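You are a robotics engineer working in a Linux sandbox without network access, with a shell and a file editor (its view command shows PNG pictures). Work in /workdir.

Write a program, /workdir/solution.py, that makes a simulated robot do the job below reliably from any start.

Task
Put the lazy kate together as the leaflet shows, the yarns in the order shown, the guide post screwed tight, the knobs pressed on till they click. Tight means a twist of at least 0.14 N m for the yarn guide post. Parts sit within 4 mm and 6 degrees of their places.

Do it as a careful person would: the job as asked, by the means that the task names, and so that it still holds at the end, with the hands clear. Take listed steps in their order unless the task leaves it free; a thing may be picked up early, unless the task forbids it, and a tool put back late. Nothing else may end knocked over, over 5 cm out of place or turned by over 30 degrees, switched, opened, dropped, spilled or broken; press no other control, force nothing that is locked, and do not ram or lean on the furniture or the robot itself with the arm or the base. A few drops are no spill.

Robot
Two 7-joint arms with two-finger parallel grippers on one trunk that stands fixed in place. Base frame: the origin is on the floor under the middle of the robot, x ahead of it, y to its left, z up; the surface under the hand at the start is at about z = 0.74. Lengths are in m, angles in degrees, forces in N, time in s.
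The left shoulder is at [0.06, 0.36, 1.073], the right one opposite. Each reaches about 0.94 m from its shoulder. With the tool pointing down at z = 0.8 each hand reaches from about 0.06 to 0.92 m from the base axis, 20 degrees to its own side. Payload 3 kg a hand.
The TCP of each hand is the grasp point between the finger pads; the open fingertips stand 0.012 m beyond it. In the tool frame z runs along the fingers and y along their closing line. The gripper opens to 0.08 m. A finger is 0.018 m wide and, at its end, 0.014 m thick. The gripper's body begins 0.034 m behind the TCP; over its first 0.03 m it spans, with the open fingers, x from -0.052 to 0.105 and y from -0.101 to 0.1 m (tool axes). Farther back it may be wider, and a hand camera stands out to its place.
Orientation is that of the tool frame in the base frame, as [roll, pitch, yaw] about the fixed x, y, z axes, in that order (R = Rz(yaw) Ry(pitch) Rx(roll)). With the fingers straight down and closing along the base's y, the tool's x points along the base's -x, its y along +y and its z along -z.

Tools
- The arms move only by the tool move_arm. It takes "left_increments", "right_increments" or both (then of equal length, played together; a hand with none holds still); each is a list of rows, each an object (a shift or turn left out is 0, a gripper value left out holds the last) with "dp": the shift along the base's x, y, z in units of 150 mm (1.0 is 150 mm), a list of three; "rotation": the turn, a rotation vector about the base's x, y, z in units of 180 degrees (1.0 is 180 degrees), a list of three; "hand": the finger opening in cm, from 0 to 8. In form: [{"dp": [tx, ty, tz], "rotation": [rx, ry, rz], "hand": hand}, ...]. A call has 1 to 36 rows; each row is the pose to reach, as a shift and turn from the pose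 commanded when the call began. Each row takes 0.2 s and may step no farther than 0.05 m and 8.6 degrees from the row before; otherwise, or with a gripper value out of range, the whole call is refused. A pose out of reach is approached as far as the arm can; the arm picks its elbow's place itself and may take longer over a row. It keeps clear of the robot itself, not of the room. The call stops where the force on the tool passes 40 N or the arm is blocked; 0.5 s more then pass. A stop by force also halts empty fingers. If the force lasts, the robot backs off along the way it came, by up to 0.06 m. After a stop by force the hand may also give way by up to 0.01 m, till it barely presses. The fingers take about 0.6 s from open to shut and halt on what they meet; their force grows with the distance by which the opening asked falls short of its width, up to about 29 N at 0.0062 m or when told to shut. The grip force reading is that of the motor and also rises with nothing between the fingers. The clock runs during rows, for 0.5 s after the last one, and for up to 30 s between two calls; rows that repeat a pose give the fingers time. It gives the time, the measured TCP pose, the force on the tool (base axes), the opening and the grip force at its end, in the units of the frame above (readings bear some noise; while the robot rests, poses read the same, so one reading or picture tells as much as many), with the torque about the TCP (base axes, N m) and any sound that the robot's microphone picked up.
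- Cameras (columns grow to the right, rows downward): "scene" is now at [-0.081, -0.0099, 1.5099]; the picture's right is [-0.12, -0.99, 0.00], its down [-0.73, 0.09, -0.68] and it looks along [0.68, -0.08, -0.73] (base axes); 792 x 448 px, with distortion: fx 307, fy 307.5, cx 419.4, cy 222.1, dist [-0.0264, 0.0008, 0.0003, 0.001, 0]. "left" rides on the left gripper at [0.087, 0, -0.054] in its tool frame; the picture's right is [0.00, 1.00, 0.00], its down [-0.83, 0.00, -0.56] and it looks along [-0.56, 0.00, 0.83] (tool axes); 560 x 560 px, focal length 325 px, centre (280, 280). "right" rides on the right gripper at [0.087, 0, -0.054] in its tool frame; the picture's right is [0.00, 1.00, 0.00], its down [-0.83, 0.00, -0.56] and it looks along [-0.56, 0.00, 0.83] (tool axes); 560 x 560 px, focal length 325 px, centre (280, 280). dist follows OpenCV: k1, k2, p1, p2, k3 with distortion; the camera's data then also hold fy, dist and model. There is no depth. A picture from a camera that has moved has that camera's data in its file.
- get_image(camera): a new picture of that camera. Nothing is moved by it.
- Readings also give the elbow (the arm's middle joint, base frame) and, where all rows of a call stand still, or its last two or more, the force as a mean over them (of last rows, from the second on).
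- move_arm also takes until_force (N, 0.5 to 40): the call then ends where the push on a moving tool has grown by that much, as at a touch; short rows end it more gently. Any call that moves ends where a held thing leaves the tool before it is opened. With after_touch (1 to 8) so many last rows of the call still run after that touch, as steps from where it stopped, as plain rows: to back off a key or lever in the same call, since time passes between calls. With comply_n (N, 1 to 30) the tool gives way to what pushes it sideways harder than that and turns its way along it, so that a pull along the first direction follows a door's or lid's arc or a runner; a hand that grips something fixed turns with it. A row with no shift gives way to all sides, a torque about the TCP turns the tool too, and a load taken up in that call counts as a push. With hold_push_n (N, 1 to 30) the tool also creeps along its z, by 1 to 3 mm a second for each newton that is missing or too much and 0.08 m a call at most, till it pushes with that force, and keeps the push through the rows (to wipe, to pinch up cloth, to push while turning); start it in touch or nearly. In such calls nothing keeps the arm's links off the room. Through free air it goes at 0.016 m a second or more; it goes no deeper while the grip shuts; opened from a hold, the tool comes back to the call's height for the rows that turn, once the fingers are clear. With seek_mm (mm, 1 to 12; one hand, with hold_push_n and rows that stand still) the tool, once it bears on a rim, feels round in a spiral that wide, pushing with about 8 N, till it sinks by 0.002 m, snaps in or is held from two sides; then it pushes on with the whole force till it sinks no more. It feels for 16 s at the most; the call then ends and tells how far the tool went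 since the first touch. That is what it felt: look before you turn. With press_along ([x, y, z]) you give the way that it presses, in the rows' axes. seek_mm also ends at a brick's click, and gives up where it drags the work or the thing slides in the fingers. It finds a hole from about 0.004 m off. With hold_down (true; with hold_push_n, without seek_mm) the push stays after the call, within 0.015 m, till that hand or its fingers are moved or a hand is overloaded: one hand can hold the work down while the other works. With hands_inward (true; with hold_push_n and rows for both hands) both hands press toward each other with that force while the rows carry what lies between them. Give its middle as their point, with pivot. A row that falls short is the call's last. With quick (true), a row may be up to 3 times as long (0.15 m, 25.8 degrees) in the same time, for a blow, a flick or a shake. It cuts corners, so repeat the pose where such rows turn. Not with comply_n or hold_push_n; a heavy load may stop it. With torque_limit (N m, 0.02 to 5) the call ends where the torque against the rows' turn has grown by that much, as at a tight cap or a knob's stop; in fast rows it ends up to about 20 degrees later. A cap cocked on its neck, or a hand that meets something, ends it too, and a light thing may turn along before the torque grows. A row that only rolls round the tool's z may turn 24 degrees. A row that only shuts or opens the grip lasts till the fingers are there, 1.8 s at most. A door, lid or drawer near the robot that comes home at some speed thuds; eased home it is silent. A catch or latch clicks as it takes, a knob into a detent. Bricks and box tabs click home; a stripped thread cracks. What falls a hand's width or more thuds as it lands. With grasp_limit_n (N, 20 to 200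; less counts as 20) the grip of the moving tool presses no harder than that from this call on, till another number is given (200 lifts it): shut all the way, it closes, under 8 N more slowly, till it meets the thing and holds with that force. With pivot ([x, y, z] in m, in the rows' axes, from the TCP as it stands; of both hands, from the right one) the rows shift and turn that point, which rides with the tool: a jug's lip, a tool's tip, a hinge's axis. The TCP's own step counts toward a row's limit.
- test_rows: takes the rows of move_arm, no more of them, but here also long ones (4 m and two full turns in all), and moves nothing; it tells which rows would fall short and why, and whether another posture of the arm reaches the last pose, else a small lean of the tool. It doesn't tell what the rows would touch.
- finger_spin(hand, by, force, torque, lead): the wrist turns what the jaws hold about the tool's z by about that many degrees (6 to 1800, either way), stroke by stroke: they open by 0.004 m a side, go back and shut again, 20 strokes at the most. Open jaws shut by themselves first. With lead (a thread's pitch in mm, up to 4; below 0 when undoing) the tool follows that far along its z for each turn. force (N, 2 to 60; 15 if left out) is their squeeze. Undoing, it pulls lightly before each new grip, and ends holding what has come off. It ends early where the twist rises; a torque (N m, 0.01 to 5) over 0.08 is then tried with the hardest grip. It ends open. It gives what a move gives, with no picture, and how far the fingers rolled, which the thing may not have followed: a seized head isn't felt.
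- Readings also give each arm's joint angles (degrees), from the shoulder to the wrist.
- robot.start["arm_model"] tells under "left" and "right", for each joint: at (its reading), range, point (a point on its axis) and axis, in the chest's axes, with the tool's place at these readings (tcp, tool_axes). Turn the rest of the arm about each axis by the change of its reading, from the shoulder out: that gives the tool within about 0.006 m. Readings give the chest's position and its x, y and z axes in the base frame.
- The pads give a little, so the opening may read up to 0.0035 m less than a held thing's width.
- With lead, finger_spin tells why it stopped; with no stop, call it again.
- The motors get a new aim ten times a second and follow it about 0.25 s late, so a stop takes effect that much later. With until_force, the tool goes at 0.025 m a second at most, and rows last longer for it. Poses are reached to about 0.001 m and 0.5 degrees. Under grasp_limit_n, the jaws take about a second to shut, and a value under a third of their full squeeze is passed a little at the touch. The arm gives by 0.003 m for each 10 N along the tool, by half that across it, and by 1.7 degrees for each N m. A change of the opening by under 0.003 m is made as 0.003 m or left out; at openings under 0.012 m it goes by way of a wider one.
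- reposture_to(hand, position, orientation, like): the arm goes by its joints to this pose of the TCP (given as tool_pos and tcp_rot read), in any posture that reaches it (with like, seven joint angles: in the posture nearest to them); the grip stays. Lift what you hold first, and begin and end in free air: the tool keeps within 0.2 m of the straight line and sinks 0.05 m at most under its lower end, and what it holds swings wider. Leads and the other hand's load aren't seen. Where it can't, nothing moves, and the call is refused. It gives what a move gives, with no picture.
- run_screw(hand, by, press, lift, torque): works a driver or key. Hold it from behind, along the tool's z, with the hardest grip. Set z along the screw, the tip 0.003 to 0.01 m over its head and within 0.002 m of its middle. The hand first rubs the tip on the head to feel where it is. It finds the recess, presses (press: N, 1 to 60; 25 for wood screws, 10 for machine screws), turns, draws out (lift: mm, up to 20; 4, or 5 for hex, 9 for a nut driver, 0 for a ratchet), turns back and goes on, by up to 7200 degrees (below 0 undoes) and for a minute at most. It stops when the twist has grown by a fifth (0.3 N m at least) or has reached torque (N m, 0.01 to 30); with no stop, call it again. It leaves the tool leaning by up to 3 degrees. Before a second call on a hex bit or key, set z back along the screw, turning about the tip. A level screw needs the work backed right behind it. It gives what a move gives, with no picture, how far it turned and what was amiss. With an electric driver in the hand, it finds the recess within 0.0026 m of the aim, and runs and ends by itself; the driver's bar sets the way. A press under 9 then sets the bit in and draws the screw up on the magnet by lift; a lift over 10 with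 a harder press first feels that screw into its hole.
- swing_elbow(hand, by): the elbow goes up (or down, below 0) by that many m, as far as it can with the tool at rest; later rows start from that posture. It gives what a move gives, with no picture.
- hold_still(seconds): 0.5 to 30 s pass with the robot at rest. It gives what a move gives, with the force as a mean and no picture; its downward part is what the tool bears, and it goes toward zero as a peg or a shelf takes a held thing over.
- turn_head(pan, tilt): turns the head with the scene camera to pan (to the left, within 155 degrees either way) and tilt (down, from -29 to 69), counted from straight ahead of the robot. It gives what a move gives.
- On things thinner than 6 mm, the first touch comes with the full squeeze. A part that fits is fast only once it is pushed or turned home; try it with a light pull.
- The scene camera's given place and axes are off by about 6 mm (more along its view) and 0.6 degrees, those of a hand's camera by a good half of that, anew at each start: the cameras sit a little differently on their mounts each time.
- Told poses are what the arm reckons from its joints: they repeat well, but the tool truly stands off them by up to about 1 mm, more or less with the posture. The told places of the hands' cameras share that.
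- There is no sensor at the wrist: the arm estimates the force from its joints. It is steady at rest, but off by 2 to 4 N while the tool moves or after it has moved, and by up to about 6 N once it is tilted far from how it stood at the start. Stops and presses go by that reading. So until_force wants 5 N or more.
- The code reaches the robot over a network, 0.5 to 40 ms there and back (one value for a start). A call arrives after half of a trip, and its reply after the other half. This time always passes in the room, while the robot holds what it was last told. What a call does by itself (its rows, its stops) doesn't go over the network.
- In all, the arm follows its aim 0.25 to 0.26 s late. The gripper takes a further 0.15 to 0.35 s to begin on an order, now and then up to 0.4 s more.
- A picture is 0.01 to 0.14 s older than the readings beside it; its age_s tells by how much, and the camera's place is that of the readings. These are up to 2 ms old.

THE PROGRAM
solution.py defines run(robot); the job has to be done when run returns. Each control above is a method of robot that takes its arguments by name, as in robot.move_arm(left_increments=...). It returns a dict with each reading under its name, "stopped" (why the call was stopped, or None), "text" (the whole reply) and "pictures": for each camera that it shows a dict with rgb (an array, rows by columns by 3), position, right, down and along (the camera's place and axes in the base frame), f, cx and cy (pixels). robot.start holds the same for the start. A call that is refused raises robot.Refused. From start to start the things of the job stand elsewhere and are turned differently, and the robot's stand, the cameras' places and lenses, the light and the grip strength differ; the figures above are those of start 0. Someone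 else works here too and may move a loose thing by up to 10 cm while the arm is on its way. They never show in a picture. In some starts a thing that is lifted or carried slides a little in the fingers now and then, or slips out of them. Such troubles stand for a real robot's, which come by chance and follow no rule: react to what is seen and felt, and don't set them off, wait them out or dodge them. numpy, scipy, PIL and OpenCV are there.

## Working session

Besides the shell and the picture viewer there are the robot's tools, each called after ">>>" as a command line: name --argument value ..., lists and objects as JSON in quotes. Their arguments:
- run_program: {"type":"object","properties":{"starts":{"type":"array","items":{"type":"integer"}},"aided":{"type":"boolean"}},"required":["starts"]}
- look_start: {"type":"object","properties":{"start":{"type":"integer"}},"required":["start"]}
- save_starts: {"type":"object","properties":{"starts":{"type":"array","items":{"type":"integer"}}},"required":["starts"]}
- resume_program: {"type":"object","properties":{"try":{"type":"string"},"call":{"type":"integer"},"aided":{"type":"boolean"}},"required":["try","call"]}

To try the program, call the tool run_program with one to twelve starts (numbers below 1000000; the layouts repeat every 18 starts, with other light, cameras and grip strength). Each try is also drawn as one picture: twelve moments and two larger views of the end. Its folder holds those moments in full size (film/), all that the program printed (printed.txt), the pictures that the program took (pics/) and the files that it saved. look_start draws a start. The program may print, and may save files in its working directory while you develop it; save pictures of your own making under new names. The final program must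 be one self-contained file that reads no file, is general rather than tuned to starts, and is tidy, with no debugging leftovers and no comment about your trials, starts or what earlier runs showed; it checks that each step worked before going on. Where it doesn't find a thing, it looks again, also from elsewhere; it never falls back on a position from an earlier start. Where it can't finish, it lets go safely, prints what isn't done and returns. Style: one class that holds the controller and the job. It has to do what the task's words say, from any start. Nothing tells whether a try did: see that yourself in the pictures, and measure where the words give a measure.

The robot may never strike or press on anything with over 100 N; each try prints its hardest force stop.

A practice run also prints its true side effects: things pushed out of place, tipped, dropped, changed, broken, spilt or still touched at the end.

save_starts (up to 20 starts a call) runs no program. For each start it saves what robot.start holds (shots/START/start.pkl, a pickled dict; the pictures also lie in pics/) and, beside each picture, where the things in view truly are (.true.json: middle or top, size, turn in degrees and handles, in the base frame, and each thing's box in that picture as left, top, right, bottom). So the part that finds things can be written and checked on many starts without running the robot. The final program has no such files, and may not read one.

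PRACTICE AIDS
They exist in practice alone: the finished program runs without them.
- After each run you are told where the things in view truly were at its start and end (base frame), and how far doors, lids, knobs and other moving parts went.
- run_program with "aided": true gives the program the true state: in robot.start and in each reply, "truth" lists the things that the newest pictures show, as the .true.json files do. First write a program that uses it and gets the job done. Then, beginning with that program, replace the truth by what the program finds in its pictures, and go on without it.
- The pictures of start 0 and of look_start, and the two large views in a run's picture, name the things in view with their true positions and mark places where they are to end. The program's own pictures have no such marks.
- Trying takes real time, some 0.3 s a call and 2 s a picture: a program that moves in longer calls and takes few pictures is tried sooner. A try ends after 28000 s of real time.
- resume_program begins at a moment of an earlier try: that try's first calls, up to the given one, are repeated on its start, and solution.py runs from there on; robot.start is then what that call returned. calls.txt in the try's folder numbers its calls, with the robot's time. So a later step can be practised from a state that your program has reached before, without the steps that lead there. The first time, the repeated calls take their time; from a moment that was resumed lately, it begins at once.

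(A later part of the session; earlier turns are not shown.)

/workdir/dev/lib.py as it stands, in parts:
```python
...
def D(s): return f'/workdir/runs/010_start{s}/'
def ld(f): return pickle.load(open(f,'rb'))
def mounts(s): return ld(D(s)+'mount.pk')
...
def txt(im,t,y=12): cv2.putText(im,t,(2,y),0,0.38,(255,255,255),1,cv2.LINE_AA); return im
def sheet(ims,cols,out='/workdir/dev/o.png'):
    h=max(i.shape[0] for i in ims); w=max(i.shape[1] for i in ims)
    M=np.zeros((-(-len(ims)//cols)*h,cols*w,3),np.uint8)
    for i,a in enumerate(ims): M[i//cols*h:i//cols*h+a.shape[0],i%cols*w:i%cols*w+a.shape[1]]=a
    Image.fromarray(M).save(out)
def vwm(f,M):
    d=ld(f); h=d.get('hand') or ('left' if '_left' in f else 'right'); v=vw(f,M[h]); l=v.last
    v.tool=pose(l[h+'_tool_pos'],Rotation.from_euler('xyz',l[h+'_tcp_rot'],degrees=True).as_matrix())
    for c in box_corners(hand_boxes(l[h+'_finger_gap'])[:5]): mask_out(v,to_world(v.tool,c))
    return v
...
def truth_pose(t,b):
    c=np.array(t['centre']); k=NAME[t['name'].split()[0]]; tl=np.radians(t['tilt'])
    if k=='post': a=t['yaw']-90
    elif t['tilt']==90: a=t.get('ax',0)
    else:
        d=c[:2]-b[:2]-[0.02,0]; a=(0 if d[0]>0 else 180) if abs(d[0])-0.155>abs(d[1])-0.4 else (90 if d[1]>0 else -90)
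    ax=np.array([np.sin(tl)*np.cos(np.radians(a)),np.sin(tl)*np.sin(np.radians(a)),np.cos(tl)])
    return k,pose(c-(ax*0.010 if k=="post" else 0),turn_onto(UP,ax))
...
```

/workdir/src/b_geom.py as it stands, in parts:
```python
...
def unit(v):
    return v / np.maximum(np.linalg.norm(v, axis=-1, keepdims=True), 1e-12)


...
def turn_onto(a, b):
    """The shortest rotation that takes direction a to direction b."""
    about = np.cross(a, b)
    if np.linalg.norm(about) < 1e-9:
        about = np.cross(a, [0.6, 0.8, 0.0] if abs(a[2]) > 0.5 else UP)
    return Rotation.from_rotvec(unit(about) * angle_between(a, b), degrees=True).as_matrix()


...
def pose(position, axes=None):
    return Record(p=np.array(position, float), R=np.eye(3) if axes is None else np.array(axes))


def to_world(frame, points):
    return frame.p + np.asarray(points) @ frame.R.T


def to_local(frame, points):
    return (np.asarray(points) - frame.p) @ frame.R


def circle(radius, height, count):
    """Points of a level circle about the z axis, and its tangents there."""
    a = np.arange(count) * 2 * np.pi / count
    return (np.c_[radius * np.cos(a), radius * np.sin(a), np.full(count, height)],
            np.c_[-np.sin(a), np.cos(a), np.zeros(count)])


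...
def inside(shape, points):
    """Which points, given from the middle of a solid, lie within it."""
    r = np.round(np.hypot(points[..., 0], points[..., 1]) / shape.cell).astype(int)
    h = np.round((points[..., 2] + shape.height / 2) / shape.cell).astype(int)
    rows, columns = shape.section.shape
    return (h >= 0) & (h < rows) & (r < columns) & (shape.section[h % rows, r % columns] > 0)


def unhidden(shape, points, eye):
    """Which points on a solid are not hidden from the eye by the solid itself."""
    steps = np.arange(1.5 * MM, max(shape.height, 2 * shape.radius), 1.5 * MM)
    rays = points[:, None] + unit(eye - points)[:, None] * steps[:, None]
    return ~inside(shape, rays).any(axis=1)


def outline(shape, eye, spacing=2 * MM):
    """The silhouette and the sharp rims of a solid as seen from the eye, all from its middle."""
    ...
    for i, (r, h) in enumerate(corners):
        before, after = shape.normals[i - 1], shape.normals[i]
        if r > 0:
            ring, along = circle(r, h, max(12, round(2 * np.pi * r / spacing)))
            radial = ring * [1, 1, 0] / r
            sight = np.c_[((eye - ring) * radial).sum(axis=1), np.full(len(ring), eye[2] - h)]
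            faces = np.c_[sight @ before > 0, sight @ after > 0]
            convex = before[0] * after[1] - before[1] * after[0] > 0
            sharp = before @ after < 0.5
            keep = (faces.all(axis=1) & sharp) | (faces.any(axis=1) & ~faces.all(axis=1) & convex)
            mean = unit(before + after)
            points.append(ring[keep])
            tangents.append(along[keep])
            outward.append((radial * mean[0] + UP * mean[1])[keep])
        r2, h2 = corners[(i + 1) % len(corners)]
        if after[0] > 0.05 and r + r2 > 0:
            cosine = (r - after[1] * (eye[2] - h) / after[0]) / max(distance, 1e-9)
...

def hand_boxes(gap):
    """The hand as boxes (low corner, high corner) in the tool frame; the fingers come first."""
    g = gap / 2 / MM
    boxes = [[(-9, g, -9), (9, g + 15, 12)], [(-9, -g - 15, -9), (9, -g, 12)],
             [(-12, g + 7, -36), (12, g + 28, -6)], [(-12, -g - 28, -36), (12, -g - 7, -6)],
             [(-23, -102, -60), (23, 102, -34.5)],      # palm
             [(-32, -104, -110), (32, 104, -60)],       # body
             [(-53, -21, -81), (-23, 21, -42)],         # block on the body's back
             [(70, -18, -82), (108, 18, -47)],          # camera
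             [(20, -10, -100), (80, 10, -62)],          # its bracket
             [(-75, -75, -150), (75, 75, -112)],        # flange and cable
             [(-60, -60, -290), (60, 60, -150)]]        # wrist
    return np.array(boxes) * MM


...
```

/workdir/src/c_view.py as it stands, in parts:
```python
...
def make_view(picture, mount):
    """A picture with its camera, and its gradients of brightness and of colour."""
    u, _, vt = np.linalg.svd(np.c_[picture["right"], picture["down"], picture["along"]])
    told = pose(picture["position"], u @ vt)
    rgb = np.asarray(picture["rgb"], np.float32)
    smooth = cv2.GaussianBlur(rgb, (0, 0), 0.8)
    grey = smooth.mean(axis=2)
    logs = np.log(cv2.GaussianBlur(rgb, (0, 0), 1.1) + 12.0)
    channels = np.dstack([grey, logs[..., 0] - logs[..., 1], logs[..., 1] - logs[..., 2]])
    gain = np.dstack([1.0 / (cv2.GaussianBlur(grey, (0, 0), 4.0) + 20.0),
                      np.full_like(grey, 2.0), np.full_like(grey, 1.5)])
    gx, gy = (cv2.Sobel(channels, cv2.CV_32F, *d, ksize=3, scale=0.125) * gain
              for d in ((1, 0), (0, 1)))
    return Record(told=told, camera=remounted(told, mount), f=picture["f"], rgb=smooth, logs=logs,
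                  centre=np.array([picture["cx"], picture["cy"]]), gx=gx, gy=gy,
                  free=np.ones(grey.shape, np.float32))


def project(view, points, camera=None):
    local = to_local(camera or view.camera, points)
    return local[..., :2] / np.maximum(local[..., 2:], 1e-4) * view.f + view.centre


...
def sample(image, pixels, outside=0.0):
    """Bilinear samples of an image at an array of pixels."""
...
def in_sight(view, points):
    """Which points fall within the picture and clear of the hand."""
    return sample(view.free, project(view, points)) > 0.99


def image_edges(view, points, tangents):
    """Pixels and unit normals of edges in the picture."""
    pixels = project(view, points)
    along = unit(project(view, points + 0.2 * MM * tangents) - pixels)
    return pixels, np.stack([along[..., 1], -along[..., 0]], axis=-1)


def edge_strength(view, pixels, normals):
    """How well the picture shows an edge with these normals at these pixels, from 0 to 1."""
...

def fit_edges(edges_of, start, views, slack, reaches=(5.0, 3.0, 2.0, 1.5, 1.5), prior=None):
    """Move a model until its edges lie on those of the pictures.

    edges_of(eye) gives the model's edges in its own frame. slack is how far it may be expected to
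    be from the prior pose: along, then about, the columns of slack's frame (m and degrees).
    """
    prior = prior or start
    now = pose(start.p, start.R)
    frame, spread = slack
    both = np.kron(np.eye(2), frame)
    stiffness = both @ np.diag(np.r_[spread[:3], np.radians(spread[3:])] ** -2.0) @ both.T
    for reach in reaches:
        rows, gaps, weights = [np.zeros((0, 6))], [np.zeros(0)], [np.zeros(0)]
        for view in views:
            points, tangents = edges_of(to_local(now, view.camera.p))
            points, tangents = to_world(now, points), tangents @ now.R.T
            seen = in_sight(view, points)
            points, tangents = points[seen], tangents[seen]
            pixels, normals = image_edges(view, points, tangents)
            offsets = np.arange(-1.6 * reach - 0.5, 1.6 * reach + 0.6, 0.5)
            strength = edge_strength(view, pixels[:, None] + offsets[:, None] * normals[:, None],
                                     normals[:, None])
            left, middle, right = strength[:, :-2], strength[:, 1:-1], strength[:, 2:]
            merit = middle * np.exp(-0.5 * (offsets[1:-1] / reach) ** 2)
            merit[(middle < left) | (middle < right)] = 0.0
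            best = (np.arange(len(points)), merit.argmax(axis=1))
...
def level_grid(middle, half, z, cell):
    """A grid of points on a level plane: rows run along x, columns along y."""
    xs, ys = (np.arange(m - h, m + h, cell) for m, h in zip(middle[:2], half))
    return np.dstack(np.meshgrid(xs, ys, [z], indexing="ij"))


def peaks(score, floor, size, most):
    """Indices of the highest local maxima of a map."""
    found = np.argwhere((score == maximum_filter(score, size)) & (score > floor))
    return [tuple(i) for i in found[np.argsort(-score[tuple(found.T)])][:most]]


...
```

```bash
cd /workdir; cat > src/a_head.py <<'E'
"""Assemble a lazy kate: guide post, spindles, cork pads, yarn bobbins and end knobs.

Each hand camera is calibrated on the brass bushes of the base. All loose parts are solids of
revolution, and are measured by fitting their outlines to the edges in the pictures, on the table
as well as in the fingers. Lengths are in m and angles in degrees unless a name says otherwise.
"""
from itertools import combinations, product
from types import SimpleNamespace as Record

import cv2
import numpy as np
from scipy.ndimage import maximum_filter
from scipy.optimize import least_squares
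from scipy.spatial.transform import Rotation

MM = 0.001
UP = np.array([0.0, 0.0, 1.0])
TABLE_Z = 0.74

# ---------------------------------------------------------------------------- the kit
# Base, board and leaflet have their origins in the middle of their faces. x leads away from the
# stud, away from the robot and up the page; y leads to the left.
BASE_HALF = np.array([70.0, 150.0]) * MM
BASE_HEIGHT = 29.5 * MM
BUSHES = np.array([[22.0, 95.0, 0.0], [22.0, 0.0, 0.0], [22.0, -95.0, 0.0]]) * MM
BUSH_RADIUS = 9 * MM
BUSH_DEPTH = 22 * MM
STUD = np.array([-48.0, 0.0, 0.0]) * MM
STUD_HEIGHT = 14 * MM
BOARD_HALF = np.array([155.0, 400.0]) * MM
BOARD_HEIGHT = 8 * MM
RACK = np.array([90.0, 270.0, 26.0]) * MM
RACK_HALF = np.array([18.0, 80.0]) * MM
LEAFLET_HALF = np.array([150.0, 210.0]) * MM
LEAFLET_SLOPE = 60.0
LEAFLET_YARNS = np.array([[-66.0, -29.0, 0.0], [-71.0, -52.5, 0.0], [-76.0, -76.0, 0.0]]) * MM


def solid(profile, **facts):
    """A solid of revolution from (radius, height) corners in mm, listed from its foot outward."""
    corners = np.array(profile, float) * MM
    run = np.roll(corners, -1, axis=0) - corners
    normals = np.c_[run[:, 1], -run[:, 0]] / np.linalg.norm(run, axis=1)[:, None]
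    cell = 0.25 * MM
    size = np.ceil(corners.max(axis=0) / cell).astype(int) + 1
    section = np.zeros((size[1], size[0]), np.uint8)
    cv2.fillPoly(section, [np.round(corners / cell).astype(np.int32)], 1)
    return Record(corners=corners, normals=normals, section=section, cell=cell,
                  radius=corners[:, 0].max(), height=corners[:, 1].max(), **facts)


def leaning(lean, step, span=360):
    """Directions that lean so far from the vertical, in steps round the compass."""
    a, b = np.radians(lean), np.radians(np.arange(0, span, step))
    return list(np.c_[np.sin(a) * np.cos(b), np.sin(a) * np.sin(b), np.full(len(b), np.cos(a))])


# rests: the ways its axis may point at rest. tone: its colour (log red/green, log green/blue)
# against the grey board. skin: (radius, height) rings in mm that have this colour. crease: the
# least bend of its profile that shows as an edge.
KINDS = {
    "post": solid([(3, 0), (13.8, 0), (13.8, 7.8), (9.2, 13.8), (9.2, 19.6), (13, 25.6), (13, 49.8),
                   (8.4, 55), (0, 55), (0, 12), (3, 12)],
                  rests=[UP] + leaning(90, 12), crease=60,
                  tone=(0.21, 0.36), skin=[(14.3, 4), (9.7, 17), (13.5, 30), (13.5, 45), (7, 55.5)]),
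    "spindle": solid([(0, 0), (4, 0), (5, 1), (5, 115), (3.4, 116), (2.7, 116), (2.7, 122.5),
                      (3.6, 124.6), (2.2, 127), (0, 127)],
                     rests=[UP] + leaning(90, 4, 180), crease=60, tone=None, skin=[]),
    "pad": solid([(5.6, 0), (21, 0), (21, 6.5), (5.6, 6.5)],
                 rests=[UP] + leaning(18, 90), crease=60,
                 tone=(0.28, 0.41), skin=[(14, -0.5), (14, 7)]),
    "bobbin": solid([(5.5, 0), (28, 0), (28, 7.3), (23.6, 7.3), (23.6, 69.5), (28, 69.5), (28, 76.8),
                     (5.5, 76.8)],
                    rests=[UP] + leaning(13, 90) + leaning(90, 12, 180), crease=60,
                    tone=(0.20, 0.34), skin=[(17, -0.5), (28.5, 3.6), (28.5, 73), (17, 77.3)]),
    "knob": solid([(4, 0), (8.4, 0), (12.1, 2.8), (12.1, 13.8), (10.6, 18), (8.3, 20.5), (3.2, 22.3),
                   (0, 22.3), (0, 13), (4, 13)],
                  rests=[UP, -UP] + leaning(90, 45), crease=30,
                  tone=(0.25, 0.84), skin=[(7, -0.5), (12.6, 8), (7, 21.7)]),
}
E
python3 - <<'E'
p='/workdir/src/b_geom.py'; s=open(p).read()
s=s.replace("sharp = before @ after < 0.5","sharp = before @ after < np.cos(np.radians(shape.crease))")
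s=s.replace('''def hand_boxes(gap):''','''def facing(shape, rings, eye):
    """Points on these (radius, height) rings of a solid, given in mm, that the eye sees well."""
    points = np.vstack([circle(r * MM, h * MM - shape.height / 2, 10)[0] for r, h in rings])
    sight = unit(eye - points)
    return points[unhidden(shape, points, eye) & inside(shape, points - 1.5 * MM * sight)]


def rest_height(shape, axis):
    """How high the middle of a solid lies over its support when its axis points this way."""
    if shape is KINDS["spindle"] and axis[2] > 0.9:
        return shape.height / 2 - BUSH_DEPTH
    r, h = (shape.corners - [0.0, shape.height / 2]).T
    return np.max(r * np.hypot(axis[0], axis[1]) - h * axis[2])


def floor_under(slabs, points):
    """The height of the table, or of the highest of these (frame, half size) tops, under points."""
    floor = np.full(np.shape(points)[:-1], TABLE_Z)
    for frame, half in slabs:
        over = (np.abs(to_local(frame, points)[..., :2]) < half).all(axis=-1)
        floor = np.where(over, np.maximum(floor, frame.p[2]), floor)
    return floor


def hand_boxes(gap):''')
open(p,'w').write(s)
p='/workdir/src/c_view.py'; s=open(p).read()
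s=s.replace('''def fit_edges(edges_of, start, views, slack, reaches=(5.0, 3.0, 2.0, 1.5, 1.5), prior=None):''','''def fit_edges(edges_of, start, views, slack, reaches=(5.0, 3.0, 2.0, 1.5, 1.5), prior=None,
              floor=-np.inf):''')
s=s.replace("seen = in_sight(view, points)\n","seen = in_sight(view, points) & (points[:, 2] > floor)\n")
s=s.replace("""columns of slack's frame (m and degrees).
""","""columns of slack's frame (m and degrees).
    Edges lower than floor are taken as hidden.
""")
s=s.replace("free=np.ones(grey.shape, np.float32))","free=np.ones(grey.shape, np.float32), maps=None, white=np.zeros(2))")
open(p,'w').write(s)
E
cat > src/d_find.py <<'E'


# ---------------------------------------------------------------------------- finding things
def edge_maps(view):
    """Edge strength by direction, widened by a pixel; what is hidden counts as undecided."""
    if view.maps is None:
        pixels = np.dstack(np.meshgrid(*map(np.arange, view.free.shape[::-1])))
        maps = [cv2.dilate(edge_strength(view, pixels, np.float32([np.cos(a), np.sin(a)])),
                           np.ones((3, 3))) for a in np.arange(8) * np.pi / 8]
        view.maps = np.pad(np.where(view.free > 0, maps, 0.25), ((0, 0), (1, 1), (1, 1)),
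                           constant_values=0.25)
    return view.maps


def match(view, points, tangents, places):
    """The mean edge strength of a model that is shifted to each of several nearby places."""
    maps = edge_maps(view)
    normals = image_edges(view, places.mean(axis=0) + points, tangents)[1]
    direction = np.round(np.arctan2(normals[:, 1], normals[:, 0]) * 8 / np.pi).astype(int) % 8
    local = np.float32(to_local(view.camera, places))[:, None] + np.float32(points @ view.camera.R)
    scale = view.f / np.maximum(local[..., 2], 1e-4)
    u, v = (np.clip(local[..., i] * scale + (view.centre[i] + 1.5), 0, maps.shape[2 - i] - 1)
            for i in (0, 1))
    return maps[direction, v.astype(int), u.astype(int)].mean(axis=1)


def tone_at(view, points):
    """The colour at these points as log red/green and log green/blue, against the grey board."""
    logs = np.log(sample(view.rgb, project(view, points)) + 1.0)
    return logs[..., :2] - logs[..., 1:] - view.white


def likeness(view, shape, points):
    """From 0 to 1, how well the colours at these points suit a kind of part."""
    miss = (tone_at(view, points) - shape.tone) / [0.07, 0.04 + 0.16 * shape.tone[1]]
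    return np.exp(-0.5 * (miss ** 2).sum(axis=-1))


def scan(view, shape, middle, half, slabs, most):
    """The poses at rest around a point in which a kind of part suits the picture best."""
    cell = 2.3 * np.linalg.norm(view.camera.p - middle) / view.f
    grid = level_grid(middle, half, 0.0, cell)
    grid[..., 2] = floor_under(slabs, grid)
    scores = np.zeros((len(shape.rests),) + grid.shape[:2])
    for i, j in product(range(0, grid.shape[0], 50), range(0, grid.shape[1], 50)):
        tile = np.s_[i:i + 50, j:j + 50]
        for axis, score in zip(shape.rests, scores):
            axes, lift = turn_onto(UP, axis), rest_height(shape, axis)
            places = grid[tile] + lift * UP
            eye = (view.camera.p - places.mean(axis=(0, 1))) @ axes
            weight = in_sight(view, places).astype(float)
            if weight.any() and shape.skin:
                skin = facing(shape, shape.skin, eye) @ axes.T
                skin = skin[::len(skin) // 8 + 1]
                weight *= likeness(view, shape, places[:, :, None] + skin).mean(axis=2)
            worth = weight > 0.25
            if worth.any():
                points, tangents = (e @ axes.T for e in outline(shape, eye, 4 * MM))
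                keep = points[:, 2] > -lift - MM
                score[tile][worth] = (match(view, points[keep], tangents[keep], places[worth])
                                      * weight[worth] ** 0.3)
    best = scores.argmax(axis=0)
    return [pose(grid[i] + rest_height(shape, shape.rests[best[i]]) * UP,
                 turn_onto(UP, shape.rests[best[i]]))
            for i in peaks(scores.max(axis=0), 0.3, int(20 * MM / cell) | 1, most)]


def fit_part(shape, start, views, slack, floor=TABLE_Z, **options):
    """Fit a part's outline, and judge the colour within it."""
    fit = fit_edges(lambda eye: outline(shape, eye), start, views, slack, floor=floor - 2 * MM,
                    **options)
    colours = []
    for view in views if shape.skin else ():
        skin = to_world(fit, facing(shape, shape.skin, to_local(fit, view.camera.p)))
        colours.extend(likeness(view, shape, skin[in_sight(view, skin)]))
    fit.colour = np.mean(colours) if colours else float(not shape.skin)
    return fit
E
cat >> dev/lib.py <<'E'
def scene(s):
    al=ld(D(s)+'all.pkl'); b=np.array([t for t in al if 'base' in t['name']][0]['centre'])
    base=pose([b[0],b[1],.7775]); board=pose([b[0]+.02,b[1],.748])
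    slabs=[(board,BOARD_HALF),(base,BASE_HALF),(pose(to_world(board,RACK)),RACK_HALF)]
    parts=[truth_pose(t,b)+(t,) for t in al if not any(w in t['name'] for w in('base','board','leaflet'))]
    M=mounts(s); W={}
    for h in M:
        v=vwm(D(s)+f'sur_{h}_1.pkl',M); g=level_grid(board.p,BOARD_HALF,.748,.005).reshape(-1,3); g=g[in_sight(v,g)&(floor_under(slabs,g)<.75)]
        W[h]=np.median(tone_at(v,g),0)
    def V(n):
        v=vwm(n if '/' in n else D(s)+n+'.pkl',M); v.white=W['left' if '_left' in n else 'right']; return v
    return Record(base=base,board=board,slabs=slabs,parts=parts,V=V,al=al,b=b)
E
cat > dev/t_scan.py <<'E'
exec(open('/workdir/dev/lib.py').read())
import time
out=[]
for s in map(int,sys.argv[1:]):
  S=scene(s)
  for n in ['sur_right_1','sur_left_1']:
    v=S.V(n); sg=1 if 'left' in n else -1
    for k,sh in KINDS.items():
        t0=time.time(); c=scan(v,sh,S.board.p+[-.02,sg*.25,0],[.25,.25],S.slabs,6); t1=time.time()
        L=[]
        for q in c:
            fl=float(floor_under(S.slabs,q.p))
            f=fit_part(sh,q,[v],(np.eye(3),[.004,.004,.003,8,8,8]),floor=fl if k=='spindle' else TABLE_Z,reaches=(3,2,1.5))
            d=[(np.linalg.norm(f.p-ps.p),kk) for kk,ps,t in S.parts if kk==k]; d=min(d)[0]
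            L.append(f"{'*' if d<.012 else ''}{f.score:.2f}/{f.colour:.2f}"+(f"({d*1000:.0f})" if d<.012 else ''))
            out.append((s,n,k,f,d))
        nt=sum(kk==k and (ps.p[1]-S.b[1])*sg>0 for kk,ps,t in S.parts)
        print(s,n[4],k,nt,f'{t1-t0:.1f}s',*L)
pickle.dump(out,open(f'/tmp/scan{sys.argv[1]}.pk','wb'))
E
OMP_NUM_THREADS=1 python3 dev/t_scan.py 0 9
```

```text
Traceback (most recent call last):
  File "/workdir/dev/t_scan.py", line 5, in <module>
    S=scene(s)
  File "<string>", line 53, in scene
  File "<string>", line 26, in vwm
  File "<string>", line 7, in ld
FileNotFoundError: [Errno 2] No such file or directory: '/workdir/runs/010_start0/sur_right_base_1.pkl'
```

```bash
cd /workdir; sed -i "s/    for h in M:/    for h in ('left','right'):/" dev/lib.py; OMP_NUM_THREADS=1 python3 dev/t_scan.py 0 9
```

```text
0 r post 1 2.0s *0.71/0.95(1) 0.27/0.84 0.38/0.76 0.31/0.86 0.50/0.96 0.34/0.17
0 r spindle 0 3.5s 0.19/1.00 0.35/1.00 0.60/1.00 0.55/1.00 0.60/1.00 0.57/1.00
0 r pad 0 0.2s 0.18/0.32 0.20/0.23 0.30/0.13 0.23/0.29 0.23/0.45 0.25/0.39
0 r bobbin 3 1.7s *0.54/0.88(5) *0.60/0.94(2) *0.59/0.86(2) 0.16/0.64 0.20/0.53 0.17/0.44
0 r knob 0 0.2s 0.27/0.15 0.31/0.26 0.24/0.13 0.28/0.18
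0 l post 0 1.8s 0.32/0.61 0.56/0.00 0.43/0.63 0.25/0.65 0.24/0.72 0.38/0.62
0 l spindle 3 3.4s *0.54/1.00(2) *0.56/1.00(3) 0.48/1.00 0.53/1.00 0.47/1.00 *0.53/1.00(3)
0 l pad 3 0.2s *0.69/0.97(2) *0.38/0.96(8) *0.55/0.96(4) 0.19/0.72 0.20/0.71 0.15/0.71
0 l bobbin 0 1.6s 0.23/0.22 0.18/0.39 0.15/0.68 0.30/0.47 0.22/0.39 0.19/0.69
0 l knob 3 0.3s *0.88/0.78(1) *0.82/0.75(2) *0.79/0.78(2) 0.28/0.26 0.24/0.23 0.22/0.29
9 r post 1 1.8s *0.75/0.80(0) 0.29/0.68 0.15/0.70 0.21/0.79 0.27/0.12 0.28/0.82
9 r spindle 0 3.1s 0.69/1.00 0.59/1.00 0.58/1.00 0.56/1.00 0.25/1.00 0.24/1.00
9 r pad 0 0.2s 0.33/0.21 0.25/0.44 0.24/0.36 0.20/0.34 0.21/0.35 0.20/0.35
9 r bobbin 3 1.7s *0.59/0.84(1) *0.67/0.85(1) *0.63/0.91(2) 0.18/0.76 0.14/0.82 0.16/0.48
9 r knob 0 0.2s 0.19/0.16
9 l post 0 1.8s 0.36/0.45 0.38/0.53 0.36/0.60 0.42/0.53 0.39/0.77 0.30/0.28
9 l spindle 3 3.3s *0.55/1.00(2) *0.55/1.00(2) *0.54/1.00(2) 0.53/1.00 0.31/1.00 0.44/1.00
9 l pad 3 0.2s *0.75/0.98(4) *0.74/0.99(2) *0.65/0.99(1) 0.21/0.78 0.21/0.78 0.13/0.81
9 l bobbin 0 1.6s 0.17/0.55 0.20/0.31 0.21/0.27 0.21/0.35 0.21/0.33 0.19/0.19
9 l knob 3 0.3s *0.81/0.80(1) *0.54/0.80(2) *0.55/0.72(3) 0.31/0.28 0.21/0.31 0.26/0.30
```

```bash
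cd /workdir; ls runs/009_start6/*.pkl runs/005_start6/*.pkl; cat > /tmp/a.py <<'E'
exec(open('/workdir/dev/lib.py').read())
ims=[]
for f in sorted(glob.glob('/workdir/runs/009_start6/*.pkl'))+sorted(glob.glob('/workdir/runs/005_start6/*.pkl')):
    d=ld(f)
    if d['pic']['rgb'].shape[0]==560: ims.append(txt(cv2.resize(d['pic']['rgb'],(330,330),interpolation=cv2.INTER_AREA),f.split('/')[-1]))
sheet(ims,5)
E
python3 /tmp/a.py; cat dev/e1.py | head -60
```

```text
runs/005_start6/p0.pkl
runs/005_start6/p1.pkl
runs/005_start6/p10.pkl
runs/005_start6/p11.pkl
runs/005_start6/p12.pkl
runs/005_start6/p2.pkl
runs/005_start6/p3.pkl
runs/005_start6/p4.pkl
runs/005_start6/p5.pkl
runs/005_start6/p6.pkl
runs/005_start6/p7.pkl
runs/005_start6/p8.pkl
runs/005_start6/p9.pkl
runs/009_start6/bob0.pkl
runs/009_start6/bob1.pkl
runs/009_start6/bobb0.pkl
runs/009_start6/bobb1.pkl
runs/009_start6/bobl0.pkl
runs/009_start6/bobl1.pkl
runs/009_start6/knob0.pkl
runs/009_start6/knob1.pkl
runs/009_start6/knob2.pkl
runs/009_start6/knob3.pkl
runs/009_start6/p1.pkl
runs/009_start6/p10.pkl
runs/009_start6/p11.pkl
runs/009_start6/p15.pkl
runs/009_start6/p19.pkl
runs/009_start6/p2.pkl
runs/009_start6/p23.pkl
runs/009_start6/p27.pkl
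runs/009_start6/p3.pkl
runs/009_start6/p30.pkl
runs/009_start6/p31.pkl
runs/009_start6/p32.pkl
runs/009_start6/p33.pkl
runs/009_start6/p35.pkl
runs/009_start6/p37.pkl
runs/009_start6/p38.pkl
runs/009_start6/p5.pkl
runs/009_start6/p6.pkl
runs/009_start6/p7.pkl
runs/009_start6/p9.pkl
runs/009_start6/pad0.pkl
runs/009_start6/pad1.pkl
runs/009_start6/padb0.pkl
runs/009_start6/padb1.pkl
runs/009_start6/padl0.pkl
runs/009_start6/padl1.pkl
runs/009_start6/s0.pkl
runs/009_start6/s1.pkl
runs/009_start6/s2.pkl
def run(robot):
    x=X(robot)
    print(robot.start['truth'])
    print(dir(robot))
    b=np.array(x.find('kate base')[0]['centre'])
    post=np.array(x.find('guide post')[0]['centre'])
    r=x.go('right',[b[0]+0.08,b[1]-0.1,1.0],RY(-25)@DOWN)
    print(r['text'], r.keys(), r['pictures'].keys())
    x.pic('right')
    x.go('right',[b[0]+0.17,b[1]-0.1,0.93],RY(-25)@DOWN); x.pic('right')
    x.go('right',[b[0]+0.17,b[1]+0.0,0.93],RY(-25)@DOWN); x.pic('right')
    x.go('right',[b[0]+0.17,b[1]+0.1,0.93],RY(-25)@DOWN); x.pic('right')
    x.go('right',[b[0]+0.20,b[1]+0.1,1.0],RY(-25)@DOWN); x.pic('right')
    x.go('right',[b[0]+0.20,b[1]-0.1,1.0],RY(-25)@DOWN); x.pic('right')
    x.go('right',[b[0]-0.03,b[1],0.83],DOWN); x.pic('right')
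    x.go('right',[b[0]-0.03,b[1],0.95],DOWN)
    x.go('right',[post[0],post[1],0.95],DOWN)
    x.go('right',[post[0],post[1],0.83],DOWN); x.pic('right')
    x.go('right',[post[0],post[1],0.83],RZ(-60)@DOWN); x.pic('right')
    x.go('right',[post[0],post[1],0.83],RZ(60)@DOWN); x.pic('right')
    x.go('left',[b[0]+0.06,b[1]+0.27,0.92],DOWN); x.pic('left')
    x.go('left',[b[0]-0.177,b[1]+0.155,0.92],DOWN)
    x.go('left',[b[0]-0.177,b[1]+0.155,0.80],DOWN); x.pic('left')
    x.go('left',[b[0]+0.001,b[1]+0.201,0.82],DOWN); x.pic('left')
    x.go('left',[b[0]-0.011,b[1]+0.384,0.80],DOWN); x.pic('left')
```

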